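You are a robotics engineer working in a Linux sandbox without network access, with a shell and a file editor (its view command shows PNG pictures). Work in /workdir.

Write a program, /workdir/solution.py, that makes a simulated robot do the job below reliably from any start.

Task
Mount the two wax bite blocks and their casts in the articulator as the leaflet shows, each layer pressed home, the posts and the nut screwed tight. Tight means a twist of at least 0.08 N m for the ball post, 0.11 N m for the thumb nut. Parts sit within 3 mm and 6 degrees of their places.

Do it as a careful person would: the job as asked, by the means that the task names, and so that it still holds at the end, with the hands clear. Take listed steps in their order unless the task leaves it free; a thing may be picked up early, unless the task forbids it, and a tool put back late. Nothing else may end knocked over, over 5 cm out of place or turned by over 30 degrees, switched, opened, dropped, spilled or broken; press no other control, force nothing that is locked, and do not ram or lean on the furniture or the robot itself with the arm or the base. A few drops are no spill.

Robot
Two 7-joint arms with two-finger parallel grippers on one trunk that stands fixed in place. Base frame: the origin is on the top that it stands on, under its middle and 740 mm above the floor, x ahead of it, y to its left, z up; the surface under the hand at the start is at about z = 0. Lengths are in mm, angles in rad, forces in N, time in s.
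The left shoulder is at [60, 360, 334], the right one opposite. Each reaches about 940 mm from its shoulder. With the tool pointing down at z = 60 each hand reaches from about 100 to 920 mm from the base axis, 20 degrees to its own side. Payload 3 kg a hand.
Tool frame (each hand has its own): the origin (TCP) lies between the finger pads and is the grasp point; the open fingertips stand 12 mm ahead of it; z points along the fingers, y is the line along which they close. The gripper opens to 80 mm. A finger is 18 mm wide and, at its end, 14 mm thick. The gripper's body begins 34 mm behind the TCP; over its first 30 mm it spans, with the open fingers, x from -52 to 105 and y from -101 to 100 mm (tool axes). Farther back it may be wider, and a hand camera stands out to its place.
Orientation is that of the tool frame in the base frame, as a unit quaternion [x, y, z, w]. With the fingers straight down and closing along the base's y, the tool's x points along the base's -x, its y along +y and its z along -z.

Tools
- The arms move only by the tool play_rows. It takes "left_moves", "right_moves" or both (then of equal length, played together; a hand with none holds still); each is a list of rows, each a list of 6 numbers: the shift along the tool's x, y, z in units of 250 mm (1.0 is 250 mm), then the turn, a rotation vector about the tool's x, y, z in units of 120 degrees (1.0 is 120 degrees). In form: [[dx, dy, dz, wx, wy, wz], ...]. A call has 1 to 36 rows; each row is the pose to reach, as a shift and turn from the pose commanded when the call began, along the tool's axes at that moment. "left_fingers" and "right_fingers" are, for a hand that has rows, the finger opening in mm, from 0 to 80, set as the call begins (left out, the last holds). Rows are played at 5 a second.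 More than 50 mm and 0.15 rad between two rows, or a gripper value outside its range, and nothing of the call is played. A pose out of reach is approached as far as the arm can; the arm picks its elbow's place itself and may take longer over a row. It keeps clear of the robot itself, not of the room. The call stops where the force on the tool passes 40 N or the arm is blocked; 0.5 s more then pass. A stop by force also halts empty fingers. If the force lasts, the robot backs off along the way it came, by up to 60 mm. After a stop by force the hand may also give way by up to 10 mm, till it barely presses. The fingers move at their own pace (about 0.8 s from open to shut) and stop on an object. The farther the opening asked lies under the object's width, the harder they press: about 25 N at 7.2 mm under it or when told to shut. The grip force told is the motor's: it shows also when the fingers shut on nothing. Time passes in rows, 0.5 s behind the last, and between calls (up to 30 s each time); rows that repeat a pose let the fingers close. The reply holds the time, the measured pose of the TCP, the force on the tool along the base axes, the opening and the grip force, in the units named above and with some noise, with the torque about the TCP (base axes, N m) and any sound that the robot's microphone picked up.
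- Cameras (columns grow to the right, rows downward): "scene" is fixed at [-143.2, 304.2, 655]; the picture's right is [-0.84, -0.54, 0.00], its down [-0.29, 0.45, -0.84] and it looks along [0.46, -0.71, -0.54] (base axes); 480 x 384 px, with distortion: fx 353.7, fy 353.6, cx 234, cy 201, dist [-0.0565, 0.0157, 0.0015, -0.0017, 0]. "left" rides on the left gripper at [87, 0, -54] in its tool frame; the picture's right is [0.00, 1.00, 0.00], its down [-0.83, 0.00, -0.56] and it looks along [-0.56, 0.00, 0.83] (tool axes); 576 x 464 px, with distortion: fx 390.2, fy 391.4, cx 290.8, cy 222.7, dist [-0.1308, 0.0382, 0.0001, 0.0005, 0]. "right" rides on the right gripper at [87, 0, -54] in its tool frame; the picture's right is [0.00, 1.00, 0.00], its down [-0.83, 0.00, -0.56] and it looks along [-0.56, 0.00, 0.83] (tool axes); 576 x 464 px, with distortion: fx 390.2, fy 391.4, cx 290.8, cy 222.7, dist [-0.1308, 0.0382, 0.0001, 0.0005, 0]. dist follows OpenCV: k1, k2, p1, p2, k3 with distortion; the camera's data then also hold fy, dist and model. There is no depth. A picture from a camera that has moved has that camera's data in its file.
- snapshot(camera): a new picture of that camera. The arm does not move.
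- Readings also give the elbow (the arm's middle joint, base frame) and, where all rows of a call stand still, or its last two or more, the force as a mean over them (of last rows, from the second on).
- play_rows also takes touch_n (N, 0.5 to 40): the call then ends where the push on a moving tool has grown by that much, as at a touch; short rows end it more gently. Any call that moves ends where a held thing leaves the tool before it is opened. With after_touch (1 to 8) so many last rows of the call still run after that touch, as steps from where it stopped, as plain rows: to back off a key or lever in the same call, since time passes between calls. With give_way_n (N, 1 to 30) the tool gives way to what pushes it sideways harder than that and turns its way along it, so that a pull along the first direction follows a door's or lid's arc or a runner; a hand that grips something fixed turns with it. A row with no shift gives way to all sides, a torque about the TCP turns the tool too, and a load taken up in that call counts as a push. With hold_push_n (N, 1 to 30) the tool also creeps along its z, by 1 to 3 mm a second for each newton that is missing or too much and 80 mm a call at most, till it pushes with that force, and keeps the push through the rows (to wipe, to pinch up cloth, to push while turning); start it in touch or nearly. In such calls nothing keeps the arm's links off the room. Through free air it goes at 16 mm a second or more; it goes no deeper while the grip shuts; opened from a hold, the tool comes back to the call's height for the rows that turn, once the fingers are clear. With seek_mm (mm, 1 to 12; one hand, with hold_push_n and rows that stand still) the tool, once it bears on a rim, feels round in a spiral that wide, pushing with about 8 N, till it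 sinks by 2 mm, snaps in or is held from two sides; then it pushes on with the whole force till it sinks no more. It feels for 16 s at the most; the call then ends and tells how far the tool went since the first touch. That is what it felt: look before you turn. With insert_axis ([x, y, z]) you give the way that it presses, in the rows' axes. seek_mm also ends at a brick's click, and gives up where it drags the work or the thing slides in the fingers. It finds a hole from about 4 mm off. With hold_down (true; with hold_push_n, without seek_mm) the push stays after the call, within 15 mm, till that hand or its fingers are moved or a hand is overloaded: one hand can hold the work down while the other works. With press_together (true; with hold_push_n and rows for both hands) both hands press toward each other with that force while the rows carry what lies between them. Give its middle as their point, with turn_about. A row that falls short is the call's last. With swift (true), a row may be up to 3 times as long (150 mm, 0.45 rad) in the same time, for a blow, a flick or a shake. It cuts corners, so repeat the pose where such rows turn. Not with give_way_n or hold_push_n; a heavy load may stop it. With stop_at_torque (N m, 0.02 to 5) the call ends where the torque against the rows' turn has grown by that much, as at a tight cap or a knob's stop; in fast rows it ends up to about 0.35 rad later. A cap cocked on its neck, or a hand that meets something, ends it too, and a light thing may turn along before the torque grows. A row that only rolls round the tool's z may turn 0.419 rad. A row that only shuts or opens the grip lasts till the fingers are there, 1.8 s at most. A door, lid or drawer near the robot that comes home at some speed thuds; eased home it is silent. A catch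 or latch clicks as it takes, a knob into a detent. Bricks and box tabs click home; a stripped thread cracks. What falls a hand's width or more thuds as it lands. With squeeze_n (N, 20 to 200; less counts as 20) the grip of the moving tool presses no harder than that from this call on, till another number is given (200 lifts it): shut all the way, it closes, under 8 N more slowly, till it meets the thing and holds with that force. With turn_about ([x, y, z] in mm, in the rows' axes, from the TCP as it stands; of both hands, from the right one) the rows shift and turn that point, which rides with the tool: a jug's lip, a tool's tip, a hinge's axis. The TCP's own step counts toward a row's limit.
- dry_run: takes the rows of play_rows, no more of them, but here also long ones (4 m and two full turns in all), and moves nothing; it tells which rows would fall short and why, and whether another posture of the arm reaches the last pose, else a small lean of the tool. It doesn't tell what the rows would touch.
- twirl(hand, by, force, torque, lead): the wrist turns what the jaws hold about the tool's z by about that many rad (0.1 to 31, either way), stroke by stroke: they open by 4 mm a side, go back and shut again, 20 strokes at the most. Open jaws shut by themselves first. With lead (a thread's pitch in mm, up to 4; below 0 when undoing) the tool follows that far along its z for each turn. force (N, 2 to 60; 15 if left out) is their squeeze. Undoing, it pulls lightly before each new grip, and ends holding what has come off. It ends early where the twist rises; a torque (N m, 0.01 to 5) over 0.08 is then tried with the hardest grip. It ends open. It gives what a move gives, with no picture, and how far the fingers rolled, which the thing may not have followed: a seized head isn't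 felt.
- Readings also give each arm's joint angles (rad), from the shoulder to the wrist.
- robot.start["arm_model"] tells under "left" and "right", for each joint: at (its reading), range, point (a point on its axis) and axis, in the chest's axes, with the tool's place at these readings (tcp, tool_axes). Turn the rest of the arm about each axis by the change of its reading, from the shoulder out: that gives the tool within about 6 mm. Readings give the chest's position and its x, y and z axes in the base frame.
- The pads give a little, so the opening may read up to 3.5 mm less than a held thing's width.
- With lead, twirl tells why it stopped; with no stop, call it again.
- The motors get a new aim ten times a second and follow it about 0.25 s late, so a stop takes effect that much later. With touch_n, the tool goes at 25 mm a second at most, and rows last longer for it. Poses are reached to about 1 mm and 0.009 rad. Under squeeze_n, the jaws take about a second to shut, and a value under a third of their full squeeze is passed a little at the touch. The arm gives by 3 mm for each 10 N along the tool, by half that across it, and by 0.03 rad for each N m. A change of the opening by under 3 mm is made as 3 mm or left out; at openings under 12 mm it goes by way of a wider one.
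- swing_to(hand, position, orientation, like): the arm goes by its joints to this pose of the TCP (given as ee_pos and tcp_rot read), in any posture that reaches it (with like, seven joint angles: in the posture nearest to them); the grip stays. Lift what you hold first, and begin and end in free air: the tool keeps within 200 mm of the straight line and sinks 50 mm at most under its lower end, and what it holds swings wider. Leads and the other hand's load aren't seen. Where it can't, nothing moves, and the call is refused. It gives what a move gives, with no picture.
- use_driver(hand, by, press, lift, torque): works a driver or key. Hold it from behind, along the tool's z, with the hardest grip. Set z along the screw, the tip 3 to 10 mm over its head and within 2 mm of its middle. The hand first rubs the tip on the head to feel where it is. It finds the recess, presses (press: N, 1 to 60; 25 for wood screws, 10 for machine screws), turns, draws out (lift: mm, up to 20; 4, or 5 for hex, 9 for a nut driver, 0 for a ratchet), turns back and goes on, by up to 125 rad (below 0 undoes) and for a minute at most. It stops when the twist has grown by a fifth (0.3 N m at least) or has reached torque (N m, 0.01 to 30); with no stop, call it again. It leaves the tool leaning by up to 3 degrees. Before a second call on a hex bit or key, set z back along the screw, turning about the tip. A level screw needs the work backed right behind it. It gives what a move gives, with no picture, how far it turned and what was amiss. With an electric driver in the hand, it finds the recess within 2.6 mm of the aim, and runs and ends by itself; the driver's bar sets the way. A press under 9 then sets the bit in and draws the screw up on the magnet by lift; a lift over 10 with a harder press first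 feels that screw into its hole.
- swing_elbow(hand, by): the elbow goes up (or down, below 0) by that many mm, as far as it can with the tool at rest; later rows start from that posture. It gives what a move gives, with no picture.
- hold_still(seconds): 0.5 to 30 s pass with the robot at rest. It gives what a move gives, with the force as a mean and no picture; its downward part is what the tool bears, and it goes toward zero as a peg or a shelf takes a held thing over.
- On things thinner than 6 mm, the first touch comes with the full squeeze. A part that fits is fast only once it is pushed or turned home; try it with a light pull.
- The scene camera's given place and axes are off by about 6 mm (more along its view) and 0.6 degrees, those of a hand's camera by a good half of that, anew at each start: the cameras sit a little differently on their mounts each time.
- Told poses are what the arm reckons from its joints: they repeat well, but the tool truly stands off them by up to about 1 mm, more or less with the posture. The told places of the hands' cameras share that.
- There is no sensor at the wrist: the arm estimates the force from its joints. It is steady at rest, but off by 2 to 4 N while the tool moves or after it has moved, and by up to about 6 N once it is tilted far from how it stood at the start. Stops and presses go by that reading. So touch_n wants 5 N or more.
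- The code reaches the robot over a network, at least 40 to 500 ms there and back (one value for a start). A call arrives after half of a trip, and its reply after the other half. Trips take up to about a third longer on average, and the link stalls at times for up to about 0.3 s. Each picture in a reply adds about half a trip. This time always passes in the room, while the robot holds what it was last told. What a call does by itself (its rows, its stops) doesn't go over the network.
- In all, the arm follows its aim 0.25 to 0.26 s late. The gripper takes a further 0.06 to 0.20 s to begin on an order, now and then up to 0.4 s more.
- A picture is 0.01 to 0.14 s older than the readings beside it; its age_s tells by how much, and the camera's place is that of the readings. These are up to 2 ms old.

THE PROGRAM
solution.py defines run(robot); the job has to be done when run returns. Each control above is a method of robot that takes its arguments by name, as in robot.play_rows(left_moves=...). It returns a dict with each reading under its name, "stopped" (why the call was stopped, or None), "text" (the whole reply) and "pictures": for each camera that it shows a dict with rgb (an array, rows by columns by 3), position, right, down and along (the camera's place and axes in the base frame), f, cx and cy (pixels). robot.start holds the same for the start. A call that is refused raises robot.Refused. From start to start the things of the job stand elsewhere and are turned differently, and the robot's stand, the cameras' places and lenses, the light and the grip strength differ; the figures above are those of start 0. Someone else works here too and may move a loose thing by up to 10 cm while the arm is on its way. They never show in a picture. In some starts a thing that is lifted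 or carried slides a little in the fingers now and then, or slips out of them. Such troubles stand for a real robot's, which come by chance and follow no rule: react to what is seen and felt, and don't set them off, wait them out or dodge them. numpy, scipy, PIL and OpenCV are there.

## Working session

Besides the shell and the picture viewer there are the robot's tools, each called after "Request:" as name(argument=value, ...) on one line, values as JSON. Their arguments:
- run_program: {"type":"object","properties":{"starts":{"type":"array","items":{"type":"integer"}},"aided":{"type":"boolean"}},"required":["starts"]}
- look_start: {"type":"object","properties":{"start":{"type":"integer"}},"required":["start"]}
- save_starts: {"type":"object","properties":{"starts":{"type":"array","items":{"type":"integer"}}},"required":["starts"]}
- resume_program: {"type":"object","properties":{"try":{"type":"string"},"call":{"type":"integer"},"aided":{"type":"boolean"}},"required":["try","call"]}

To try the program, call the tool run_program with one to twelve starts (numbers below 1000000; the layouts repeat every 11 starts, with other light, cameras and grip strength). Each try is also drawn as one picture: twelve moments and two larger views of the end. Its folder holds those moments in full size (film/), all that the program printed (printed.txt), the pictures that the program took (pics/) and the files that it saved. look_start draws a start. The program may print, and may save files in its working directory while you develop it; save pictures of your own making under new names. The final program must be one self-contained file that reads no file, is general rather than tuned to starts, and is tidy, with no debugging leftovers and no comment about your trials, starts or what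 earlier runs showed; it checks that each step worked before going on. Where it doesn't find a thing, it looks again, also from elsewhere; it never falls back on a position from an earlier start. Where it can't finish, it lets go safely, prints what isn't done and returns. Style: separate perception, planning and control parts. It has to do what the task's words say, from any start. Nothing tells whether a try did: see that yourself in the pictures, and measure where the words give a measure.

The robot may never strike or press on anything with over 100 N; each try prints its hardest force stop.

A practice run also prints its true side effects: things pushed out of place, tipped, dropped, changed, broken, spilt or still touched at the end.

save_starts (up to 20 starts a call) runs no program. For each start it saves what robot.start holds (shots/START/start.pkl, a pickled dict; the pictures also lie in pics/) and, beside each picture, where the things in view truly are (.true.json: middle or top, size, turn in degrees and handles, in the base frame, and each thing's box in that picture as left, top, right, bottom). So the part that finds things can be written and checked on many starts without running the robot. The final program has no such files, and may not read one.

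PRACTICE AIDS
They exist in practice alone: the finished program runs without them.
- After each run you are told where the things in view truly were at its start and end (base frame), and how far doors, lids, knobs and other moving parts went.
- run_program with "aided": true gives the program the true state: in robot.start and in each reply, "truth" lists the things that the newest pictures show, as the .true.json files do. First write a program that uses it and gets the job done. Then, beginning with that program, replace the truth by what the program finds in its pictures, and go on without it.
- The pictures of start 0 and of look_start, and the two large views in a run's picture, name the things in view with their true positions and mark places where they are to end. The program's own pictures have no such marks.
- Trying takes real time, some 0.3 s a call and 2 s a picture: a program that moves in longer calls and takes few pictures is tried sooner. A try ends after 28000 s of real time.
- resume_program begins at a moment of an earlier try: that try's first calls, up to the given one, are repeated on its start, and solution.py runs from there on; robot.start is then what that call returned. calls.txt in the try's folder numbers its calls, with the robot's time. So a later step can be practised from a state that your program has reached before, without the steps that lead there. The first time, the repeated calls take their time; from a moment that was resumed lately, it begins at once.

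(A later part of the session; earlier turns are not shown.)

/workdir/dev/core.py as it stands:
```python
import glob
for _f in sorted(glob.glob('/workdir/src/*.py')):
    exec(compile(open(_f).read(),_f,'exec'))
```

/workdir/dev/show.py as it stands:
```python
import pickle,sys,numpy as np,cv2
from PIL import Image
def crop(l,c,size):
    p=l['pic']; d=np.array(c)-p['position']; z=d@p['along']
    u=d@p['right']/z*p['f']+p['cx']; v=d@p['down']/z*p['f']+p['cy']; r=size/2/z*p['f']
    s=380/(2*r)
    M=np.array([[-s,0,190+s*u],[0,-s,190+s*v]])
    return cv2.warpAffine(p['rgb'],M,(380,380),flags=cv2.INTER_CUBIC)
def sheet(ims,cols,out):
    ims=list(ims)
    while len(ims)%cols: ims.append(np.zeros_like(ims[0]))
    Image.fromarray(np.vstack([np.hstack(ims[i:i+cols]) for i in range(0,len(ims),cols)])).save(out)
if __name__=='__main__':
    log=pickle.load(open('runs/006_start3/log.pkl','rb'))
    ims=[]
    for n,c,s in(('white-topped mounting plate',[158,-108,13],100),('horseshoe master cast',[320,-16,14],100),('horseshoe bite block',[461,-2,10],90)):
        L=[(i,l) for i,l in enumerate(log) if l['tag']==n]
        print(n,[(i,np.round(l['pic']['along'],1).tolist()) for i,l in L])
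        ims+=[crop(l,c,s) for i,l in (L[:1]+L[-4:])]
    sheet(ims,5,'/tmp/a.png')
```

```bash
cd /workdir; cat src/40_planning.py
```

```text
# ----------------------------------------------------------------------------------------------
# Planning: postures, clearance, routes and the choice of a grip
# ----------------------------------------------------------------------------------------------

TIGHT, ROOMY, HOVER = 3.0, 24.0, 50.0


class Chain:
    """Kinematics of one arm. The methods work on many postures at once."""

    SWIVELS = (0.0, 0.5, -0.5, 1.0, -1.0)

    def __init__(self, start, side):
        model = start["arm_model"][side]
        chest = pose_of(start["chest position"], np.array(start["chest axes"]).T)
        self.rest, self.limits = np.array(model["at"]), np.array(model["range"])
        self.points, self.axes = apply(chest, model["point"]), unit(np.array(model["axis"]) @ chest[:3, :3].T)
        self.tool = chest @ pose_of(model["tcp"], Rotation.from_matrix(np.array(model["tool_axes"]).T).as_matrix())
        self.shoulder = self.points[1]
        ahead = self.forward([0, 0, 0, 2, 0, 1.1, 0])[0][0, :3, 3] - self.shoulder
        self.facing = np.arctan2(ahead[1], ahead[0])

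    def forward(self, joints):
        """Tool poses, and a point on and the direction of each joint's axis."""
        change = np.atleast_2d(joints) - self.rest
        frame, points, axes = np.tile(np.eye(4), (len(change), 1, 1)), [], []
        for point, axis, angles in zip(self.points, self.axes, change.T):
            points.append(frame[:, :3, :3] @ point + frame[:, :3, 3])
            axes.append(frame[:, :3, :3] @ axis)
            link = np.tile(np.eye(4), (len(change), 1, 1))
            link[:, :3, :3] = Rotation.from_rotvec(np.outer(angles, axis)).as_matrix()
            link[:, :3, 3] = point - link[:, :3, :3] @ point
            frame = frame @ link
        return frame @ self.tool, np.stack(points, 1), np.stack(axes, 1)

    def solve(self, tools, joints):
        """Postures near the given ones, with the third joint kept, and the strain of each (infinite if unsolved)."""
        tools, joints = np.reshape(tools, (-1, 4, 4)), np.array(joints, float, ndmin=2)
        low, high = self.limits[:, 0] + 0.02, self.limits[:, 1] - 0.02
        for _ in range(22):
            reached, points, axes = self.forward(joints)
            twist = Rotation.from_matrix(tools[:, :3, :3] @ reached[:, :3, :3].transpose(0, 2, 1)).as_rotvec()
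            error = np.c_[(tools - reached)[:, :3, 3] / 300, twist]
            if np.abs(error).max() < 1e-4:
                break
            slopes = np.dstack([np.cross(axes, reached[:, None, :3, 3] - points) / 300, axes])
            slopes[:, 2] = 0
            normal = slopes.transpose(0, 2, 1) @ slopes + 1e-3 * np.eye(6)
            step = (slopes @ np.linalg.solve(normal, error[..., None]))[..., 0]
            joints = np.clip(joints + step / np.maximum(1, 2.5 * np.abs(step).max(1, keepdims=True)), low, high)
        return joints, np.where(np.abs(error).max(1) < 1e-3, self.strain(joints), np.inf)

    def strain(self, joints):
        """Cost of being near a joint's limit, near full stretch or twisted."""
        slack = np.minimum(joints - self.limits[:, 0], self.limits[:, 1] - joints)
        slack[:, 3] = np.minimum(slack[:, 3], (joints[:, 3] - 0.5) / 2)
        cramp = np.maximum(0, 1 - slack / (0.3, 0.3, 0.3, 0.2, 0.3, 0.3, 0.4))
        return 3 * (cramp ** 2).sum(1) + np.abs(joints[:, 2]) + 0.2 * np.abs(joints[:, 4])

    def postures(self, *stages):
        """For each tool pose of the first stage, the easiest posture from which the later stages are in reach."""
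        stages = [np.repeat(np.reshape(stage, (-1, 4, 4)), len(self.SWIVELS), 0) for stage in stages]
        tools = stages[0]
        wrists = tools[:, :3, 3] - 200 * tools[:, :3, 2] - self.shoulder
        joints = np.tile([0, 0, 0, 2.2, 0, 0.95, 0], (len(tools), 1))
        joints[:, 2] = np.tile(self.SWIVELS, len(tools) // len(self.SWIVELS))
        joints[:, 0] = (np.arctan2(wrists[:, 1], wrists[:, 0]) - self.facing) * np.sign(self.axes[0, 2]) - joints[:, 2]
        guess, _, axes = self.forward(joints)
        roll = np.arctan2((np.cross(guess[:, :3, 1], tools[:, :3, 1]) * axes[:, 6]).sum(1),
                          (guess[:, :3, 1] * tools[:, :3, 1]).sum(1))
        middle = self.limits[6].mean()
        joints[:, 6] = middle + np.radians(wrap(np.degrees(roll - middle)))
        joints, strain = self.solve(tools, joints)
        later = joints.copy()
        for stage in stages[1:]:
            fit = np.isfinite(strain)
            if fit.any():
                later[fit], more = self.solve(stage[fit], later[fit])
                strain[fit] = np.maximum(strain[fit], more)
        strain = strain.reshape(-1, len(self.SWIVELS))
        best = strain.argmin(1) + np.arange(len(strain)) * len(self.SWIVELS)
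        return joints[best], strain.min(1)

    def column(self):
        """Balls (x, y, z, radius) that fill the room which the robot keeps free round this arm's pedestal."""
        return np.c_[np.linspace(self.shoulder * (1, 1, 0), self.shoulder, 12), np.full(12, 101)]

    def links(self, joints):
        """Balls that fill the shoulder and upper arm, and balls that fill the forearm and, last, the wrist."""
        tool, (_, shoulder, bend, elbow, _, wrist, hand), axes = (item[0] for item in self.forward(joints))
        upper = np.vstack([np.linspace(shoulder - 60 * axes[1], shoulder + 60 * axes[1], 3), np.linspace(shoulder, bend, 6)])
        lower = np.vstack([np.linspace(elbow, wrist, 7), wrist + 65 * axes[5], hand - 85 * tool[:3, 2], hand - 125 * tool[:3, 2]])
        return np.c_[upper, np.full(len(upper), 60)], np.c_[lower, np.full(len(lower), 50)]

    def bulk(self, joints):
        """Balls that fill the whole arm with its hand, and a margin."""
        hand = apply(self.forward(joints)[0][0], [(0, -70, -70), (0, 70, -70), (70, 0, -70), (0, 0, -25)])
        return joined([*self.links(joints), np.c_[hand, np.full(len(hand), 50)]]) + (0, 0, 0, 20)


def box_gap(boxes, pose, balls):
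    """Smallest distance, up to ROOMY, between (low, high) boxes in a frame and (x, y, z, radius) balls."""
    local, reach = apply(inverse(pose), balls[:, :3]), balls[:, 3:] + ROOMY
    near = ((local > boxes[:, 0].min(0) - reach) & (local < boxes[:, 1].max(0) + reach)).all(1)
    beyond = np.maximum(boxes[:, 0] - local[near, None], local[near, None] - boxes[:, 1])
    gaps = np.linalg.norm(np.maximum(beyond, 0), axis=2) + np.minimum(beyond.max(2), 0)
    return float((gaps - balls[near, 3:]).min(initial=ROOMY))


def ball_gap(first, second):
    return float((cdist(first[:, :3], second[:, :3]) - first[:, 3:] - second[:, 3]).min(initial=np.inf))


def lowest(boxes, pose):
    return float((boxes * pose[2, :3]).min(1).sum(1).min() + pose[2, 3])


def crowding(gap):
    return np.where(gap > TIGHT, 5 * np.maximum(0, 1 - gap / ROOMY) ** 2, np.inf)


class Space:
    """What one arm has to keep clear of. Friends are things whose place is well known and that the fingers may touch."""

    def __init__(self, chain, partner, partner_joints, fixtures, things, friends=()):
        self.chain = chain
        balls = {part: placed_balls(part.mesh, pose) for part, pose in things.items()}
        self.friends = joined(balls[part] for part in balls if part in friends)
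        self.strangers = joined([fixtures, *(balls[part] for part in balls if part not in friends)])
        self.room = joined([self.friends, self.strangers])
        self.columns = joined([chain.column(), partner.column()])
        self.body = joined([self.columns, partner.bulk(partner_joints)])
        self.tall = joined([self.room[self.room[:, 2] + self.room[:, 3] > 50], partner.bulk(partner_joints)])

    def body_gap(self, tool):
        return min(box_gap(PALM_BOXES, tool, self.body), box_gap(CAMERA_BOXES, tool, self.body) + 9)

    def hand_gap(self, tool, opening):
        known = min(lowest(HAND_BOXES, tool), box_gap(HAND_BOXES, tool, self.friends), self.body_gap(tool))
        return min(max(known, 2 * known - TIGHT), box_gap(HAND_BOXES, tool, self.strangers),
                   2 * box_gap(finger_boxes(opening), tool, self.strangers))

    def arm_gap(self, joints):
        upper, lower = self.chain.links(joints)
        return min(ball_gap(np.vstack([upper, lower]), self.tall), ball_gap(lower[-4:], self.columns), lower[:, 2].min() - 50)

    def carry_gap(self, tool, opening, load):
        """The room round hand and load; load is None or (mesh, its pose in the tool)."""
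        shapes = [(gripper_boxes(opening), tool)]
        if load:
            shapes.append((np.array([(load[0].points.min(0), load[0].points.max(0))]), tool @ load[1]))
        return min(min(lowest(*shape), box_gap(*shape, self.room), box_gap(*shape, self.body)) for shape in shapes)

    def way_gap(self, joints, opening, load):
        return min(self.arm_gap(joints) + 4, self.carry_gap(self.chain.forward(joints)[0][0], opening, load))

    def stances(self, tools, opening, rise):
        """Cost (infinite if impossible) of working at each tool pose, and the posture so much above it."""
        tools, gaps = np.reshape(tools, (-1, 4, 4)), []
        for tool in tools:
            gap = self.hand_gap(tool, opening)
            for z in np.linspace(rise, 0, 2 + int(rise / 40), endpoint=False) if gap > TIGHT else ():
                gap = min(gap, self.hand_gap(shift(z=z) @ tool, opening))
            gaps.append(gap)
        gaps, costs, joints = np.array(gaps), np.full(len(tools), np.inf), np.zeros((len(tools), 7))
        clear = gaps > TIGHT
        if clear.any():
            joints[clear], costs[clear] = self.chain.postures(*(shift(z=z) @ tools[clear] for z in (rise, rise / 2, 0)))
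            reached = np.flatnonzero(np.isfinite(costs))
            for index, low in zip(reached, self.chain.solve(tools[reached], joints[reached])[0] if len(reached) else ()):
                gaps[index] = min(gaps[index], self.arm_gap(joints[index]), self.arm_gap(low))
        return costs + crowding(gaps), joints

    def way_up(self, joints, height, aside, opening, load):
        """A posture with room round the tool, at this height or above and about so far aside, that is reached in a
        straight line; or None."""
        tool = self.chain.forward(joints)[0][0]
        least = min(self.way_gap(joints, opening, load) - 2, 10)
        top = shift(*aside) @ (at_height(tool, height) if tool[2, 3] < height - 10 else tool)
        offsets = [(0, 0), *(reach * spin((0, 0, np.radians(yaw)))[:2, 0] for reach in (25, 60, 120) for yaw in range(0, 360, 45))]
        offsets.sort(key=lambda offset: np.hypot(*offset) / 12 - self.carry_gap(shift(*offset) @ top, opening, load))
        for offset in offsets:
            end = shift(*offset) @ top
            tools = [between(tool, end, share) for share in np.linspace(0, 1, int(distance(tool, end) / 15) + 2)[1:]]
            found, strain = self.chain.solve(tools, np.tile(joints, (len(tools), 1)))
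            if np.isfinite(strain).all() and all(self.way_gap(posture, opening, load) > least for posture in found):
                return found[-1]
        return None

    def route(self, start, goal, opening, load=None):
        """Two postures: rise from the start to the first, swing to the second and sink to the goal. None if there is no way."""
        best, room = None, 12.0
        for aside, height in itertools.product(((0, 0), (60, 0), (0, 60), (0, -60)), (0, 110, 150, 200, 260, 330, 420)):
            ends = [self.way_up(joints, height, aside, opening, load) for joints in (start, goal)]
            if ends[0] is not None and ends[1] is not None:
                steps = np.linspace(*ends, int(np.abs(ends[1] - ends[0]).max() / 0.04) + 3)
                gap = min(self.way_gap(joints, opening, load) for joints in steps)
                if gap > room:
                    best, room = ends, gap
            if room > ROOMY - 3 or (best and height > 400):
                break
        return best


@dataclass(frozen=True)
class Hold:
    """One way for one hand to hold a part."""
    side: str
    grip: Grip
    yaw: float
    tilt: float
    roll: float = 0.0

    @property
    def pose(self):
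        return self.grip.pose(self.yaw, self.tilt, self.roll)

    @property
    def cost(self):
        return self.grip.cost + abs(self.tilt) / 50 + abs(self.roll) / 5


@dataclass
class Move:
    """Take a part in one hold and bring it to the goal in the other; they differ in yaw only for round parts."""
    part: Part
    cost: float = np.inf
    take: Hold = None
    put: Hold = None
    goal: np.ndarray = None


def cheapest(part, moves):
    return min(moves, key=lambda move: move.cost, default=Move(part))


class Planner:
    """Chooses holds, resting places and a place for the base. Things are given as {part: pose}."""

    TILTS = (0, -7, -14, -20, -26, 10, 18, 26, 33, 40, 47)
    EASY = 4.0

    def __init__(self, chains, bench):
        self.chains, self.bench, self.banned = chains, bench, set()
        self.parks = {side: chain.postures(shift(280, chain.shoulder[1], 700) @ DOWN)[0][0] for side, chain in chains.items()}

    def space(self, side, things, friends=()):
        """The space of one arm while the other is parked."""
        other = next(name for name in self.chains if name != side)
        return Space(self.chains[side], self.chains[other], self.parks[other], self.bench.fixtures, things, friends)

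    @contextlib.contextmanager
    def trying(self, part, hold):
        """If the arm turns out to be blocked in this hold, neither it nor one much like it is chosen again."""
        try:
            yield
        except Blocked:
            self.banned |= {(part, replace(hold, yaw=(hold.yaw + step) % 360)) for step in (-10, 0, 10)}
            raise

    def holds(self, part, grips, rolls=(0,)):
        holds = (Hold(side, grip, yaw % 360, tilt, roll) for side in self.chains for grip in grips for yaw in grip.turns
                 for tilt in self.TILTS for roll in rolls if not (grip.aside and abs(tilt) < 18))
        return [hold for hold in holds if (part, hold) not in self.banned]

    def rate(self, holds, pose, things, friends, rise):
        """Costs of those holds that are possible on a part at this pose."""
        costs, spaces = {}, {side: self.space(side, things, friends) for side in {hold.side for hold in holds}}
        for (side, grip), group in itertools.groupby(holds, lambda hold: (hold.side, hold.grip)):
            group = list(group)
            found = spaces[side].stances([pose @ hold.pose for hold in group], grip.opening, rise)[0]
            costs.update({hold: cost for hold, cost in zip(group, found) if np.isfinite(cost)})
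        return costs

    def takes(self, part, things, holds=None):
        holds = holds or self.holds(part, part.grips, part.rolls)
        friends = [part, *(before(part) if on_articulator(part, things) else ())]
        costs = self.rate(holds, things[part], things, friends, lift_height(part, things))
        return {hold: cost + hold.cost for hold, cost in costs.items()}

    def puts(self, part, things):
        """Costs of the holds with which the part can be brought to its seat."""
        holds = self.holds(part, [grip for grip in part.grips if not grip.rough])
        return self.rate(holds, seat_of(part, things), without(things, part), before(part), approach_height(part))

    def turning(self, part, things):
        """The easiest upright hold on a screw that stands on its stud, and the stroke for which there is room; or None."""
        holds = [hold for hold in self.holds(part, part.grips) if not hold.tilt]
        costs = self.rate(holds, seat_of(part, things), without(things, part), before(part), HOVER)
        strokes = {(hold, stroke): 60 / stroke + max(costs.get(replace(hold, yaw=(hold.yaw - step) % 360), np.inf)
                                                     for step in range(0, stroke + 1, 10))
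                   for hold in costs for stroke in (30, 60, 80)}
        return min((way for way in strokes if np.isfinite(strokes[way])), key=strokes.get, default=None)

    def push(self, part, things):
        """The easiest way to set the fingertips on top of a layer, or None."""
        friends = [BASE, *(other for other in LEAFLET if on_articulator(other, things))]
        costs = self.rate(self.holds(part, [part.push]), things[part], things, friends, HOVER)
        return min(costs, key=lambda hold: costs[hold] + hold.cost, default=None)

    @staticmethod
    def pair(part, takes, puts, goal):
        """The cheapest move that these takes and puts allow."""
        def key(hold):
            return replace(hold, yaw=0) if part.round else hold
        best = {key(hold): hold for hold in sorted(puts, key=puts.get, reverse=True)}
        return cheapest(part, (Move(part, cost + puts[best[key(hold)]], hold, best[key(hold)], goal)
                               for hold, cost in takes.items() if key(hold) in best))

    def relay(self, part, things, later, fits=lambda spot: True):
        """A move to a fitting spot from where the part is easy to mount when the things stand as they will later."""
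        takes, puts, best = self.takes(part, things), self.puts(part, later), Move(part)
        if not takes or not puts or part.kind in RACK_HOLES:
            return best
        onwards = {hold: cost + hold.cost for hold, cost in puts.items()}
        firsts, seconds = varied(takes, 5 if part.round else 10), varied(onwards, 5 if part.round else 40)
        least = min(takes.values()) + min(onwards.values())
        if part.round:
            firsts, seconds = ([replace(hold, yaw=(hold.yaw + step) % 360) for hold in holds for step in range(0, 360, 60)]
                               for holds in (firsts, seconds))
        for tried, spot in enumerate(filter(fits, self.bench.free_spots(part, things, later))):
            move = self.pair(part, takes, self.rate(firsts, spot, {**things, part: spot}, [part], HOVER), spot)
            if move.cost < best.cost:
                onward = self.pair(part, self.takes(part, {**later, part: spot}, seconds), puts, spot)
                best = cheapest(part, [best, replace(move, cost=move.cost + onward.cost)])
            if best.cost < least + 0.5 + tried / 8:
                break
        return best

    def unblock(self, part, things, worth):
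        """A move that takes a loose neighbour out of the hand's way to the part, if all that costs less than worth."""
        loose = [other for other in LEAFLET[LEAFLET.index(part) + 1:] if other.kind not in RACK_HOLES]

        def clear(hold, other, pose):
            return box_gap(gripper_boxes(hold.grip.opening), things[part] @ hold.pose, placed_balls(other.mesh, pose)) > 12

        takes = self.takes(part, {thing: pose for thing, pose in things.items() if thing not in loose})
        ways = [(cost + 2 * len(blockers), hold, blockers) for hold, cost in takes.items()
                for blockers in [[other for other in loose if not clear(hold, other, things[other])]] if blockers]
        for cost, hold, blockers in sorted(ways, key=lambda way: way[0])[:5]:
            for other in blockers if cost < worth else ():
                move = self.relay(other, things, assembled(other, things), functools.partial(clear, hold, other))
                if move.cost < worth + self.EASY:
                    return move
        return Move(part)

    def set_free(self, part, things):
        """A move that takes away a later part which mounting this one would shut in."""
        after = {**things, part: seat_of(part, things)}
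        for other in LEAFLET[LEAFLET.index(part) + 1:]:
            if other.round or distance(things[other], things[BASE]) > 200:
                continue
            then = min(self.takes(other, after).values(), default=np.inf)
            if then > self.EASY - 1 and min(self.takes(other, things).values(), default=np.inf) < then - 1:
                move = self.relay(other, things, assembled(other, things))
                if move.take:
                    return move
        return Move(part)

    def towards_mounting(self, part, things):
        """The next move: of the part to its seat, or of any part to a spot where that makes things easier."""
        early = self.set_free(part, things)
        if early.take:
            return early
        takes = self.takes(part, things)
        move = self.pair(part, takes, self.puts(part, things), seat_of(part, things))
        if move.cost > self.EASY:
            clearing = self.unblock(part, things, min(takes.values(), default=np.inf) - 0.5)
            if clearing.take:
                return clearing
            detour = self.relay(part, things, things)
            move = detour if detour.cost + 1.0 < move.cost else move
        return move

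    def screwing_strain(self, bases):
        """For each pose of the base, how hard it is to hold its screws from straight above."""
        tools = np.array([[[base @ part.seat @ part.grips[0].pose(yaw, 0) for yaw in ALONG]
                           for part in LEAFLET if part.torque] for base in bases])
        strains = [chain.postures(above(tools, HOVER), tools)[1].reshape(tools.shape[:3]) for chain in self.chains.values()]
        return np.min(strains, (0, 3)).sum(1)

    def towards_room(self, things):
        """If the base stands too near an arm for screwing: a drag of it, or a move of what lies in the way of that."""
        base = things[BASE]
        if self.screwing_strain([base])[0] < 2:
            return Move(BASE)
        goals = [base @ shift(x, y) @ turn("z", yaw) for x in range(-30, 31, 10) for y in range(40, 141, 20) for yaw in (-10, 0, 10)]
        others = {part: placed_balls(part.mesh, pose) for part, pose in without(things, BASE).items()}
        fixtures, ways = self.bench.fixtures[np.linalg.norm(self.bench.fixtures[:, :3] - base[:3, 3], axis=1) < 330], []
        for goal, strain in zip(goals, self.screwing_strain(goals)):
            swept = joined(placed_balls(BASE.mesh, between(base, goal, share))[::3] for share in (0.25, 0.5, 0.75, 1))
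            if np.isfinite(strain) and ball_gap(swept, fixtures) > 50:
                gaps = {part: ball_gap(swept, balls) for part, balls in others.items()}
                tight = sum(2.0 if gap < 10 else float(crowding(gap)) for gap in gaps.values())
                ways.append((strain + tight + distance(base, goal) / 200, goal, [part for part in gaps if gaps[part] < 10]))
        for _, goal, blockers in sorted(ways, key=lambda way: way[0])[:8]:
            moved = {**things, BASE: goal}
            move = (self.relay(blockers[0], things, assembled(blockers[0], moved)) if blockers else
                    self.pair(BASE, self.takes(BASE, things), self.takes(BASE, moved), goal))
            if move.take:
                return move
        return Move(BASE)


def varied(costs, count):
    """The cheapest holds, one of each hand, grip, direction and kind of tilt."""
    best = {(hold.side, hold.grip, hold.yaw // 45, round(hold.tilt / 22)): hold for hold in sorted(costs, key=costs.get, reverse=True)}
    return sorted(best.values(), key=costs.get)[:count]


def approach_height(part):
    """From how high above its seat a part has to come straight down."""
    return part.lead_in + 30


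def lift_height(part, things):
    return approach_height(part) if on_articulator(part, things) else HOVER
```

```bash
cd /workdir; cat src/20_models.py; cat solution.py; cat dev/e8.py
```

```text
# ----------------------------------------------------------------------------------------------
# The kit. In a part's frame x runs across, y to the rear and z up from where the part rests.
# ----------------------------------------------------------------------------------------------

KEYS = ((18, 13), (-18, 13), (0, -16))
STUDS = ((50, 64), (-50, 64))
PEG = (0, -68)
PLATE_OUTLINE = mirrored([(0, -29), (15.3, -27.9), (24.1, -24.9), (30.1, -19.9), (33.7, -12.8), (34.9, 0),
                          (33.7, 12.8), (30.1, 19.9), (24.1, 24.9), (15.3, 27.9), (0, 29)])
CAST_OUTLINE = mirrored([(0, -30.4), (19, -24.9), (33, 2), (33, 20), (25, 28.5)])
CAST_ARCH = [(0, -22), (8.5, -18.4), (15, -9.6), (19.6, 1), (22, 11), (23.5, 23.5)]
WAX_ARCH = [(0, -15.2), (7.6, -12), (14.3, -4.6), (18.7, 5.3), (21.6, 15.5), (23.5, 27.4)]


def keys(z, places=KEYS):
    return [lathe([(3.5, z), (3.2, z + 2.5), (2, z + 5)], x, y, 10) for x, y in places]


def spot(radius, z, x=0, y=0):
    return lathe([(radius, z), (radius, z + 0.05)], x, y, 12)


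def heel(side):
    angles = np.arange(8) * np.pi / 4
    return [np.c_[side * (x + half_width * np.cos(angles)), np.full(8, y), z + half_height * np.sin(angles)]
            for x, half_width, y, z, half_height in ((23.1, 13.2, 21, 15.1, 7.6), (23.8, 9.9, 29, 14.6, 4.9),
                                                     (24.2, 5.5, 33.6, 11.6, 5.5))]


MESHES = {
    "base": Mesh(
        slab(rounded(mirrored([(22, -90), (40, -20), (40, 35), (66, 46), (66, 80)]), 4), 3.5, 13, (0, 60)),
        spot(6.8, 13), *keys(13), lathe([(3.9, 13), (3.6, 16), (2.2, 19)], *PEG, 10),
        *[lathe([(3, 13), (3, 21.5), (2, 22.5)], x, y, 10) for x, y in STUDS]),
    "white plate": Mesh(prism(PLATE_OUTLINE, [(1, 0), (1, 6.5), (0.93, 13.5), (0.99, 19), (0.985, 20)]), *keys(20)),
    "horseshoe cast": Mesh(
        prism(CAST_OUTLINE, [(1, 0), (1, 6.8)]), heel(1), heel(-1),
        sweep(CAST_ARCH, [(8.2, 6.6), (12.8, 14.9), (12.1, 17.6), (-7.9, 19.8), (-12.2, 15), (-8.1, 6.7)]),
        sweep(CAST_ARCH, [(6.4, 19.4), (4.8, 24.9), (3, 26.4), (-3.8, 26.4), (-4.3, 25.3), (-7.7, 19.6)], 0.9, 17)),
    "horseshoe block": Mesh(
        sweep(WAX_ARCH, [(9.3, 0.9), (8.3, 5.8), (-7.9, 6.5), (-9.6, 1.2)]),
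        sweep(WAX_ARCH, [(8.2, 5.8), (5.7, 13), (5.9, 17), (4.4, 20.2), (-5, 20.2), (-6.4, 17), (-6, 12), (-8, 5.8)], 0.93)),
    "palate block": Mesh(
        sweep(WAX_ARCH, [(9.3, 20.1), (7, 15.5), (-6.1, 11.8), (-9.5, 19.7)]),
        sweep(WAX_ARCH, [(6.7, 15.5), (4.9, 3.2), (4.2, 0.8), (-4.6, 0.8), (-6.4, 3.5), (-6.6, 13.1)], 0.94),
        [np.c_[np.array([15.1, 6.3, -6.3, -15.1]) * scale, np.full(4, y), [19.2, 20, 20, 19.2]]
         for scale, y in ((0.3, -8), (1, 26))]),
    "keyed cast": Mesh(
        prism(CAST_OUTLINE, [(1, 8.8), (1, 21.3)]), *keys(21.3),
        sweep([(0, -20), (7, -17.5), (13, -11), (17.5, -2), (20.5, 9), (22, 21)],
              [(6.5, 8.8), (4.5, 2), (0, 0), (-4.5, 2), (-6.5, 8.8)], 1, 11)),
    "blue plate": Mesh(
        prism(PLATE_OUTLINE, [(0.99, 0), (1, 1.5), (1, 6.5), (0.91, 10), (0.99, 14.8)]),
        prism(PLATE_OUTLINE, [(1, 14.8), (1, 20.2)]), *keys(20.2, [(0, 18)]),
        lathe([(3, 20.2), (3, 36), (2, 37)], sides=10)),
    "post": Mesh(lathe([(9, 0), (9, 66), (9.4, 66.5), (9.4, 93), (3, 101), (3, 107), (4.3, 108.5), (5, 111),
                        (4.3, 113.5), (2.5, 115.3), (0.5, 116)])),
    "incisal table": Mesh(lathe([(14.7, 0), (14.5, 9.5), (16, 9.6), (16, 13)], sides=28)),
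    "top arm": Mesh(
        slab(rounded(mirrored([(12, -81), (16, -30), (16, 40), (62, 52), (62, 76)]), 3), 9.2, 17, (0, 60)),
        *[spot(3.4, 17, 0, y) for y in (0, 18, PEG[1])], lathe([(8.8, 0), (8.8, 9.2)], *PEG, 12),
        *[lathe([(10.2, 0), (10.2, 9.2)], x, y, 12) for x, y in STUDS]),
    "thumb nut": Mesh(lathe([(8, 0), (8, 4), (13.1, 4.1), (13.1, 14.8)], sides=24), spot(3.2, 14.8)),
    "incisal pin": Mesh(lathe([(0.8, 0), (2.9, 5), (2.9, 113), (7, 113.1), (7, 127)], sides=14)),
    "rack": Mesh(block((-22, 22), (-78, 78), (0, 34))),
}


# ----------------------------------------------------------------------------------------------
# The hand, in the tool frame
# ----------------------------------------------------------------------------------------------

DOWN = turn("y", 180)
PAD_CENTRE = 3.0
PALM_BOXES = np.array([
    ((-19, -100, -60), (19, 100, -35)), ((-25, -102, -112), (25, 102, -60)), ((-31, -45, -112), (31, 45, -60)),
    ((-52, -19, -84), (0, 19, -45)), ((-47, -30, -190), (47, 30, -110)), ((-33, -47, -190), (33, 47, -110)),
    ((-38, -93, -162), (38, 0, -112)), ((-6, 0, -127), (6, 104, -110))], float)
CAMERA_BOXES = np.array([
    ((0, -8, -100), (55, 8, -78)), ((55, -8, -90), (80, 8, -66)),
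    ((76, -18, -84), (105, 18, -47)), ((100, -18, -76), (114, 18, -58))], float)
HAND_BOXES = np.vstack([PALM_BOXES, CAMERA_BOXES])
FINGER_PAD = ((8.7, 0.1, 9.6, -5.6), (8.5, 0.2, 9.6, 9.7), (5.8, 0.2, 10.2, 11.9))
FINGER_BACK = ((8.8, 9.6, 14.4, -5.8), (8.7, 9.5, 14.3, 8.5), (7.3, 9.8, 14.5, 10.8))
FINGER_SHANK = ((10, 23, 33, -34), (9.2, 8.2, 15.5, -5.9))


def finger_mesh(opening, pieces=(FINGER_PAD, FINGER_BACK, FINGER_SHANK)):
    return Mesh(*[[[(x, side * (opening / 2 + y), z) for x, y in ((w, inner), (w, outer), (-w, outer), (-w, inner))]
                   for w, inner, outer, z in piece] for piece in pieces for side in (1, -1)])


def finger_boxes(opening):
    one = np.array([((-9, 0, -6), (9, 14.5, 12)), ((-10, 8, -20), (10, 24, -6)), ((-10, 16, -34), (10, 33, -20))])
    one = one + (0, opening / 2, 0)
    return np.vstack([one, np.sort(one * (1, -1, 1), axis=1)])


def gripper_boxes(opening):
    return np.vstack([HAND_BOXES, finger_boxes(opening)])
import sys; sys.path.insert(0,'/workdir/dev')
from e8 import *
def run(robot):
    x=X(robot,'left',LEAFLET[1:6]+LEAFLET[9:11]); a=x.a; R=x.R; j=x.j; b=j.bench; restore(j,'043_start57',10); x.n=len(j.sounds)
    f=lambda v,p=1:' '.join(f'{q:.{p}f}' for q in v)
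    def meas():
        v=a.look(); B=j.things[BASE]; FIRM=[BASE,*LEAFLET[:2],*LEAFLET[6:9]]; UP=LEAFLET[3:6]
        ft=fit_edges([(v,union_mesh(FIRM),b.hiders(v,*FIRM))],B,(1.5,1.5,.7,.3,.3,.5),B@shift(z=140))
        f2=fit_edges([(v,union_mesh(UP),b.hiders(v,*UP))],ft.pose,(1.5,1.5,.7,.5,.5,3),ft.pose@shift(z=110))
        x.say('  upper',f(xyzr(inverse(ft.pose@shift(z=120))@f2.pose@shift(z=120))),f's{ft.support:.2f} {f2.support:.2f} n{f2.count} sd',f(f2.spread,2),'base yaw',R.T['base']['yaw'],'nut yaw',R.T['thumb nut']['yaw'])
    a.glide(above(a.pose,15)); a.open_to(80)
    tool=pose_of((262.9,-169.6,131.5))@turn('z',-2)@DOWN
    a.glide(above(tool,70),rest=2); meas(); a.glide(above(tool,40),rest=2); meas(); a.creep(tool); meas(); x.zero(); a.grasp(200); x.show('grasp'); x.truth()
    x.go(4,'z',-.7); x.truth()
    for i in range(3): x.go(2,'rz',-1); x.truth(); meas()
    x.go(12,'z',.6,'',9); x.truth(); a.open_to(80); x.show('open'); x.truth(); meas()
import sys; sys.path.insert(0,'/workdir/dev')
from rig import *
import rig
O=open('x.txt','w',buffering=1)
class X:
    def __init__(s,robot,side,parts=LEAFLET[2:6]):
        s.j=begin(robot); s.a=s.j.arms[side]; s.R=rig.R; s.n=0; s.parts=parts; s.zero()
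    def still(s,t=0.6): s.a.note(s.R.hold_still(seconds=t))
    def zero(s): s.still(); a=s.a; s.P=a.pose; s.F=a.force; s.T=a.torque
    def state(s):
        a=s.a; Rm=s.P[:3,:3].T; d=inverse(s.P)@a.pose
        snd=' '.join(s.j.sounds[s.n:]); s.n=len(s.j.sounds)
        return np.r_[d[:3,3],np.degrees(spin_of(d))],np.r_[Rm@(a.force-s.F),Rm@(a.torque-s.T)],snd
    def show(s,tag):
        p,F,snd=s.state(); f=lambda v,p:' '.join(f'{x:.{p}f}' for x in v)
        print(f'{tag}: p {f(p,1)} F {f(F[:3],1)} T {f(F[3:],2)} w{s.a.opening:.1f} {snd} {(s.a.stopped or "")[:40]}',file=O)
        return snd
    def step(s,x=0,y=0,z=0,rx=0,ry=0,rz=0,rest=3,**k):
        row=[x/250,y/250,z/250,rx/120,ry/120,rz/120]; s.a.play([row]*rest,**k)
    def go(s,n,axis,d,stop='',limit=99):
        i='x y z rx ry rz'.split().index(axis); out=[]
        for k in range(n):
            s.step(**{axis:d}); p,F,snd=s.state(); out.append(f'{p[i]:.1f}:{F[i]:.{1 if i<3 else 2}f}'+(f' {snd.upper()}' if snd else ''))
            if (stop and stop in snd) or s.a.stopped or F[i]*-np.sign(d)>limit: break
        print(f'{axis}{d:+}',' '.join(out),(s.a.stopped or '')[:40],file=O); return k+1
    def say(s,*a): print(*a,file=O)
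    def truth(s):
        s.a.listen(s.R.snapshot(camera='scene')); print('  T',truth_line(s.parts),file=O)
```

```bash
cd /workdir; ls runs | tail -32 | tr '\n' ' '; for r in runs/043_*; do echo "== $r"; grep -A400 '===== incisal pin' $r/trace.txt | grep -E 'fit (measure|locate)|press over|lower|SETBACK|grasp|towards|inspect|!' | cut -c1-190 | head -24; done 2>/dev/null | head -120
```

```text
041_start42 042_start42 043_start52 043_start53 043_start54 043_start55 043_start56 043_start57 043_start58 043_start59 044_start56 045_start56 046_start56 047_start56 048_start56 049_start56 050_start56 051_start57 052_start56 053_start57 054_start56 055_start57 056_start56 057_start56 058_start57 059_start57 060_start57 061_start57 062_start57 063_start57 064_start57 065_start57 == runs/043_start52
[773 1871s] towards_mounting incisal pin . -> <incisal pin 0.4 r w14 y220 t18 r0 > r w14 y70 t18 r0 @[ 332.4 -473.6   25.3  -88.1    0. ]>
[777 1887s]      fit locate s=0.90 n=314 d=[-0.2  0.7  0.1  0.  -0.   0.1]
[777 1887s]      fit locate s=0.88 n=95 d=[ 0.4  0.1 -1.1 -2.7 -0.7 -0. ]
[780 1895s]    grasp w=12.7 f=41.7
[786 1904s]      fit measure_held s=0.93 n=144 d=[ 0.3 -0.3  1.   0.5  1.   0. ]
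[786 1904s]      fit locate_articulator s=0.74 n=881 d=[-0.2  0.1 -0.2 -0.   0.  -0.5]
[786 1904s]      fit locate s=0.83 n=275 d=[ 0.5 -0.1 -0.   0.   0.   0.6]
[792 1913s]    press over floor 7.8:-0(0) 7.4:2(0) 6.9:3(1)
[793 1914s] lower [ 334.4 -474.7  154.9  -19.7  163.3] -> 108.69
[796 1917s]      fit measure_held s=0.91 n=145 d=[-0.3  0.   0.2  0.  -0.2  0. ]
[796 1917s]      fit locate_articulator s=0.72 n=916 d=[ 0.1  0.1 -0.1 -0.   0.  -0.2]
[796 1917s]      fit locate s=0.81 n=277 d=[ 0.6 -0.1 -0.   0.   0.   0.3]
[802 1926s]    press over floor 8.2:0(0) 7.2:1(0) 7.1:3(0)
[803 1927s] lower [ 334.2 -474.2  155.3  -20.   163.1] -> 108.86
[806 1930s]      fit measure_held s=0.89 n=144 d=[ 0.  0. -0. -0.  0.  0.]
[806 1930s]      fit locate_articulator s=0.73 n=924 d=[-0.2 -0.4 -0.1 -0.   0.1 -0. ]
[806 1930s]      fit locate s=0.81 n=274 d=[ 0.6 -0.1 -0.  -0.   0.   0.3]
[813 1940s]    press over floor 7.9:0(0) 7.1:1(0) 7.0:3(0) 6.2:4(1)
[814 1942s] lower [ 333.9 -474.1  155.3  -20.   163.1] -> 107.97
[815 1943s] SETBACK the incisal pin does not go down onto its seat
[820 1953s]      fit measure_held s=0.76 n=141 d=[ 0.1  0.1 -0.1 -0.1  0.4 -0. ]
[820 1953s]      fit locate s=0.90 n=312 d=[ 0.3  0.4  0.1  0.  -0.  -0. ]
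[827 1965s]    press over floor 7.3:-0(0) 6.0:-0(0) 5.2:0(0) 4.0:0(1) 3.2:3(0) 3.2:6(1)
[847 1996s] SETBACK not found: the incisal pin
== runs/043_start53
[670 1551s] towards_mounting incisal pin . -> <incisal pin 0.2 l w14 y20 t10 r0 > l w14 y20 t10 r0 @[ 227.1 -151.4   25.3  -95.5    0. ]>
[674 1566s]      fit locate s=0.95 n=299 d=[ 0.6 -0.6 -0.4  0.   0.   0.1]
[674 1566s]      fit locate s=0.89 n=109 d=[-4.5 -2.4 -2.8 -4.6  2.8  0. ]
[677 1573s]    grasp w=12.9 f=41.1
[683 1586s]      fit measure_held s=0.76 n=165 d=[ 2.4 -0.6 -2.8 -0.2 -0.5  0. ]
[683 1586s]      fit locate_articulator s=0.75 n=1377 d=[ 0.2  0.3 -0.1 -0.  -0.  -0.3]
[683 1586s]      fit locate s=0.83 n=437 d=[ 0.1  0.1 -0.   0.  -0.   0.3]
[690 1595s]    ! heard: pop
[690 1595s]    press over floor 7.9:0(0) 7.2:1(0) 7.1:2(1) 6.1:7(2)
[691 1596s]    ! heard: snap
[691 1596s] lower [ 227.8 -154.1  150.2  -73.1  169.7] -> 107.91
[694 1599s]      fit measure_held s=0.81 n=165 d=[ 0.5 -0.  -0.5  0.4 -0.2 -0. ]
[694 1599s]      fit locate_articulator s=0.76 n=1382 d=[ 0.2 -0.   0.2 -0.   0.  -0.6]
[694 1599s]      fit locate s=0.84 n=442 d=[ 0.4  0.1 -0.1 -0.  -0.  -0.1]
[700 1607s]    press over floor 7.2:0(0) 6.8:2(0) 6.3:4(0)
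[701 1608s] lower [ 227.9 -153.9  149.9  -77.6  169.5] -> 109.13
[704 1610s]      fit measure_held s=0.82 n=166 d=[ 0.2 -0.1 -0.1 -0.1 -0.4  0. ]
[704 1610s]      fit locate_articulator s=0.76 n=1377 d=[-0.2 -0.1  0.1 -0.   0.   0.1]
[704 1610s]      fit locate s=0.84 n=443 d=[ 0.4  0.1 -0.1 -0.  -0.  -0. ]
[710 1618s]    press over floor 8.0:0(0) 7.1:2(0) 6.4:5(2)
[711 1619s] lower [ 228.  -154.   149.7  -76.8  169. ] -> 109.00
[712 1621s] SETBACK the incisal pin does not go down onto its seat
[716 1632s]      fit measure_held s=0.83 n=160 d=[ 0.2 -0.  -0.1 -0.  -0.9  0. ]
[716 1632s]      fit locate s=0.96 n=320 d=[ 0.8  0.3 -0.1  0.1  0.   0.3]
== runs/043_start54
[680 1745s] towards_mounting incisal pin . -> <incisal pin 0.0 l w14 y30 t0 r0 > l w14 y200 t0 r0 @[ 218.7 -167.8   25.4  -93.     0. ]>
[684 1760s]      fit locate s=0.83 n=328 d=[ 1.5  0.2 -0.1  0.  -0.   0. ]
[684 1760s]      fit locate s=0.90 n=125 d=[-3.6 -2.8 -3.  -5.   2.5  0. ]
[687 1769s]    grasp w=13.1 f=38.3
[694 1783s]      fit measure_held s=0.75 n=207 d=[ 5.1  1.1 -4.1  0.7 -0.8  0. ]
[694 1783s]      fit locate_articulator s=0.71 n=1338 d=[-0.4  0.2 -1.1  0.1  0.   0.2]
[694 1783s]      fit locate s=0.86 n=411 d=[ 0.4 -0.1 -0.   0.1  0.1  0.1]
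[699 1793s]    press over floor 8.8:3(0) 8.8:5(0)
[700 1794s] lower [ 217.5 -162.9  147.5    0.7  178.8] -> 110.42
[703 1797s]      fit measure_held s=0.80 n=209 d=[ 0.1  0.  -0.1 -0.2  0.2  0. ]
[703 1797s]      fit locate_articulator s=0.69 n=1302 d=[-0.1  0.2 -1.2  0.1  0.  -0. ]
[703 1797s]      fit locate s=0.86 n=378 d=[ 0.3 -0.1 -0.   0.1  0.1  0.1]
[708 1805s]    press over floor 8.3:1(1) 8.2:4(1)
[709 1807s] lower [ 217.8 -162.6  147.4   -5.3  179. ] -> 110.32
[712 1810s]      fit measure_held s=0.74 n=211 d=[ 0.1  0.   0.  -0.1  0.6  0. ]
[712 1810s]      fit locate_articulator s=0.71 n=1300 d=[-0.3 -0.  -1.3  0.1  0.  -0. ]
[712 1810s]      fit locate s=0.86 n=377 d=[ 0.3 -0.1 -0.   0.1  0.1  0.1]
[717 1818s]    press over floor 8.4:1(0) 8.2:4(0)
[718 1820s] lower [ 217.8 -162.1  147.2  -74.   179.3] -> 110.18
[719 1821s] SETBACK the incisal pin does not go down onto its seat
[723 1831s]      fit measure_held s=0.73 n=205 d=[-0.5  0.1  0.1 -0.3 -1.1 -0. ]
[723 1831s]      fit locate s=0.88 n=324 d=[ 0.3  0.4 -0.   0.  -0.   0.3]
[730 1844s]    press over floor 7.3:-2(1) 6.2:-1(2) 4.7:0(2) 4.7:3(1) 4.7:4(1) 4.7:6(1)
[748 1880s] towards_mounting incisal pin . -> <incisal pin 0.1 l w14 y220 t-7 r0 > l w14 y200 t-7 r0 @[ 219.5 -168.2   25.2  -93.1    0.1]>
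== runs/043_start55
[936 2108s] towards_mounting incisal pin . -> <incisal pin 0.4 r w14 y220 t18 r0 > r w14 y60 t18 r0 @[ 333.5 -469.9   25.9  -84.6    0. ]>
[941 2124s]      fit locate s=0.96 n=305 d=[-0.1  0.3  0.2  0.   0.   0.1]
[941 2124s]      fit locate s=0.88 n=92 d=[ 0.5 -0.1 -1.2 -2.9 -0.6 -0. ]
[944 2132s]    grasp w=13.0 f=30.8
[950 2142s]      fit measure_held s=0.86 n=137 d=[-0.3 -0.6 -0.3 -0.6  0.9 -0. ]
[950 2142s]      fit locate_articulator s=0.74 n=914 d=[-0.1 -0.3 -0.6  0.  -0.1  0. ]
[950 2142s]      fit locate s=0.84 n=308 d=[-0.4 -0.3  0.1  0.1  0.  -0.1]
[956 2150s]    press over floor 7.9:1(1) 7.2:2(1) 7.1:4(1)
[957 2151s] lower [ 333.9 -470.   153.2  -20.7  162.7] -> 109.57
[960 2154s]      fit measure_held s=0.84 n=142 d=[-0.3  0.   0.2  0.2  0.1 -0. ]
[960 2154s]      fit locate_articulator s=0.75 n=925 d=[-0.  -0.1 -0.7  0.  -0.1 -0. ]
[960 2154s]      fit locate s=0.84 n=311 d=[-0.3 -0.4  0.1  0.1  0.  -0.1]
[966 2163s]    press over floor 7.9:0(1) 7.4:2(2) 7.3:4(2)
[967 2164s] lower [ 333.6 -469.9  153.4  -22.1  162.9] -> 109.27
[970 2166s]      fit measure_held s=0.81 n=138 d=[ 0.  -0.  -0.1  0.1  0.6 -0. ]
[970 2166s]      fit locate_articulator s=0.75 n=912 d=[-0.2 -0.  -0.5  0.  -0.1 -0. ]
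[970 2166s]      fit locate s=0.85 n=306 d=[-0.3 -0.4  0.1  0.1  0.  -0.1]
[975 2174s]    press over floor 7.6:1(1) 7.2:3(0)
[976 2175s] lower [ 333.5 -469.6  153.5  -22.6  163.5] -> 108.76
[977 2176s] SETBACK the incisal pin does not go down onto its seat
[982 2186s]      fit measure_held s=0.80 n=135 d=[-0.4  0.   0.3 -0.1 -0.5 -0. ]
[982 2186s]      fit locate s=0.96 n=303 d=[ 0.1  0.1  0.   0.   0.  -0. ]
[990 2198s]    press over floor 7.2:1(0) 5.9:2(1) 4.8:2(1) 3.9:1(1) 2.8:1(0) 2.6:4(0) 2.6:7(2)
[1010 2230s] towards_mounting incisal pin . -> <incisal pin 0.4 r w14 y220 t18 r0 > r w14 y60 t18 r0 @[ 332.6 -470.    25.8  -84.6    0.2]>
== runs/043_start56
[835 1863s] towards_mounting incisal pin . -> <incisal pin 0.1 l w14 y160 t-7 r0 > l w14 y10 t-7 r0 @[ 189.3 -171.    26.   -91.9    0. ]>
[839 1878s]      fit locate s=0.84 n=320 d=[ 0.5  0.8  0.9  0.1 -0.  -0. ]
[839 1878s]      fit locate s=0.86 n=133 d=[ 0.1 -0.2 -1.1 -3.3 -0.8  0. ]
[842 1886s]    grasp w=12.9 f=41.1
[849 1900s]      fit measure_held s=0.79 n=197 d=[ 2.2 -0.2 -1.5 -0.4 -0.7 -0. ]
[849 1900s]      fit locate_articulator s=0.62 n=1577 d=[-0.  -0.5  0.1 -0.   0.   0.1]
[849 1900s]      fit locate s=0.84 n=445 d=[ 0.3  0.1 -0.  -0.  -0.   0.1]
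[860 1915s]    press over floor 7.8:1(0) 6.8:1(1) 5.7:1(2) 4.2:1(1) 2.9:1(1) 1.8:1(0) 0.9:1(1) -0.8:1(1)
[867 1931s]    press over floor 6.2:-1(1) 4.6:-1(1) 3.7:-1(1) 2.7:-0(1) 2.7:2(1) 2.7:6(2)
[868 1932s] lower [ 189.1 -173.4  152.5  -90.2  173.7] -> -0.31
[871 1936s]      fit locate_articulator s=0.58 n=1972 d=[-0.1  0.1  0.4 -0.   0.   0.1]
[871 1936s]      fit locate s=0.86 n=138 d=[-1.   0.9 -1.6  0.  -0.3  0. ]
[871 1936s] inspect incisal pin [   1.     0.    -2.2 -149.9    0.2]
== runs/043_start57
[806 1885s] towards_mounting incisal pin . -> <incisal pin 0.1 l w14 y170 t-7 r0 > l w14 y10 t-7 r0 @[ 194.8 -166.8   25.   -89.9    0. ]>
[810 1900s]      fit locate s=0.92 n=333 d=[ 0.9 -1.4 -1.1  0.   0.  -0. ]
[810 1900s]      fit locate s=0.87 n=131 d=[ 0.1 -0.2 -0.6 -3.1 -0.5 -0. ]
[813 1908s]    grasp w=12.8 f=43.2
[820 1923s]      fit measure_held s=0.83 n=192 d=[ 0.9 -0.3 -1.3 -0.2 -0.6  0. ]
```

```bash
cd /workdir; for r in runs/04[0-3]_*; do echo "$r $(grep TRUE $r/trace.txt | tail -1 | cut -c1-260)"; done; cat /tmp/pin.py; cat /tmp/v.py
```

```text
runs/040_start41 
runs/040_start42 
runs/040_start43 
runs/040_start45 
runs/040_start47 
runs/040_start48 
runs/040_start50 
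runs/040_start51 
runs/041_start42 
runs/042_start42 
runs/043_start52 [982 2241s] TRUE whip -1,0,-0 y0 | horc -1,0,-0 y0 | horb -0,-1,-0 y-1 | palb -1,-0,-0 y-6 | keyc -1,0,1 y-5 | blup -1,0,0 y-5 | posp -1,0,-0 | posp -1,-0,-0 | inct -0,-0,-0 | topa 0,-1,0 y0 | thun -1,0,0 | incp -1,0,-0 loose 1
runs/043_start53 [786 1760s] TRUE whip -1,-0,0 y-1 | horc -0,-0,0 y-1 | horb 0,-1,-1 y0 | palb 0,-0,0 y3 | keyc -0,-0,-0 y0 | blup -1,-0,-0 y-1 | posp 0,-0,0 | posp 0,0,0 | inct -0,-0,0 | topa 1,-0,-0 y0 | thun -1,-0,-0 | incp 1,-0,0 t1 loose 1
runs/043_start54 [680 1745s] TRUE whip -0,-0,-0 y0 | horc -0,-1,-0 y0 | horb -1,-0,-1 y-4 t1 | palb 0,-0,-0 y-1 t1 | keyc -0,-0,-0 y-4 t1 | blup -0,-1,-1 y-4 t1 | posp 0,-0,-0 | posp 0,0,-0 | inct -1,-0,-0 | topa -0,-1,-2 y0 t1 | thun -0,-1,-1 t1 loose 1
runs/043_start55 [1064 2326s] TRUE whip -1,0,0 y0 | horc -1,0,0 y1 | horb -2,-1,-1 y-5 | palb -2,-1,0 y-5 | keyc -2,-1,-0 y-5 | blup -2,-1,-0 y-5 | posp -1,-0,0 | posp -1,-0,0 | inct 0,-0,0 | topa -1,-0,-0 y0 | thun -2,-1,-0 | incp -2,-0,0 loose 1
runs/043_start56 [871 1936s] TRUE whip -0,-0,-0 y0 | horc -0,-0,-0 y1 | horb 0,-1,-0 y-3 | palb 0,-1,-0 y-3 | keyc -0,-0,1 y-4 | blup -0,-0,0 y-4 | posp -1,-0,-0 | posp -1,-1,-0 | inct 0,-0,-0 | topa 1,-0,0 y1 | thun -0,-0,0 | incp 2,-1,-0 loose 1
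runs/043_start57 [840 1959s] TRUE whip 0,-0,-0 y0 | horc 0,-0,-0 y0 | horb -1,-0,-1 y-5 t1 | palb -2,-0,-0 y-5 t1 | keyc -2,-1,-1 y-5 t1 | blup -2,-1,-1 y-5 t1 | posp 0,0,-0 | posp 0,-0,-0 | inct -0,-0,-0 | topa -1,-0,-2 y-1 t1 | thun -2,-1,-1 t1 | incp -2,-1,-0 loose 1
runs/043_start58 [879 1926s] TRUE whip -0,-0,-0 y0 | horc -0,-0,-0 y0 | horb -1,1,-1 y-5 t1 | palb -1,-0,-0 y-3 t1 | keyc -0,-1,-0 y-3 t1 | blup -0,-1,-1 y-3 t1 | posp 0,-0,-0 | posp -0,1,-0 | inct -1,1,-0 | topa -0,-1,-2 y0 t1 | thun -0,-1,-1 t1 | incp -0,-1,-0 loose 1
runs/043_start59 [328 677s] TRUE whip 1,0,-0 y-1 | horc -0,-0,-0 y0 | horb 1,-0,-1 y1 | palb -0,-0,-0 y-3 | keyc 1,0,-0 y0 | blup 1,0,-1 y-1 | posp 0,-0,-0 loose 0
import pickle,sys; sys.path.insert(0,'/workdir/dev')
from core import *
from lib2 import tpose,NAMES
from PIL import Image
np.set_printoptions(precision=1,suppress=True,linewidth=200)
L=pickle.load(open(f'/workdir/runs/{sys.argv[1]}/log.pkl','rb')); ims=[]
for i,l in enumerate(L):
    fs=[f for f in l['fits'] if len(f[1])==1 and len(f[1][0])==5 and f[1][0].shape[1]==14 and f[0] in('locate','measure_held')]
    if not fs: continue
    v=View(l['pic'],l['cor'],l['w']); t=[t for t in l['truth'] or [] if t['name']=='incisal pin']
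    f=fs[-1]; P=f[3]
    print(i,l['n'],f[0],'fit mid',apply(P,(0,0,63.5)),'axis',np.degrees(P[:2,2]),'guess axis',np.degrees(f[2][:2,2]),'tool x',v.tool[:2,0],'truth',[(k['centre'],k.get('tilt'),k.get('yaw'),k.get('box')) for k in t])
    im=np.ascontiguousarray(l['pic']['rgb'][...,:3]).copy(); o=outline(v,PIN.mesh,P,[own_fingers(v)],6)
    c=v.project(apply(P,(0,0,55))).astype(int); x0=int(np.clip(c[0]-70,0,576-140)); y0=int(np.clip(c[1]-130,0,464-260))
    crop=cv2.resize(im[y0:y0+260,x0:x0+140],None,fx=3,fy=3,interpolation=cv2.INTER_CUBIC)
    for p in o.pixels: cv2.circle(crop,tuple(np.rint((p-(x0,y0)+.5)*3-.5).astype(int)),1,(255,0,0),-1)
    ims.append(crop)
Image.fromarray(np.hstack(ims[:4])).save('/tmp/a.png')
import pickle,sys; sys.path.insert(0,'/workdir/dev')
from show import sheet
L=pickle.load(open(f'/workdir/runs/{sys.argv[1]}/log.pkl','rb')); idx=[int(a) for a in sys.argv[2:]] or range(len(L))
print(len(L),[l['n'] for l in L])
sheet([L[i]['pic']['rgb'][...,:3] for i in idx],2,'/tmp/a.png')grep: runs/042_start42/trace.txt: No such file or directory
```

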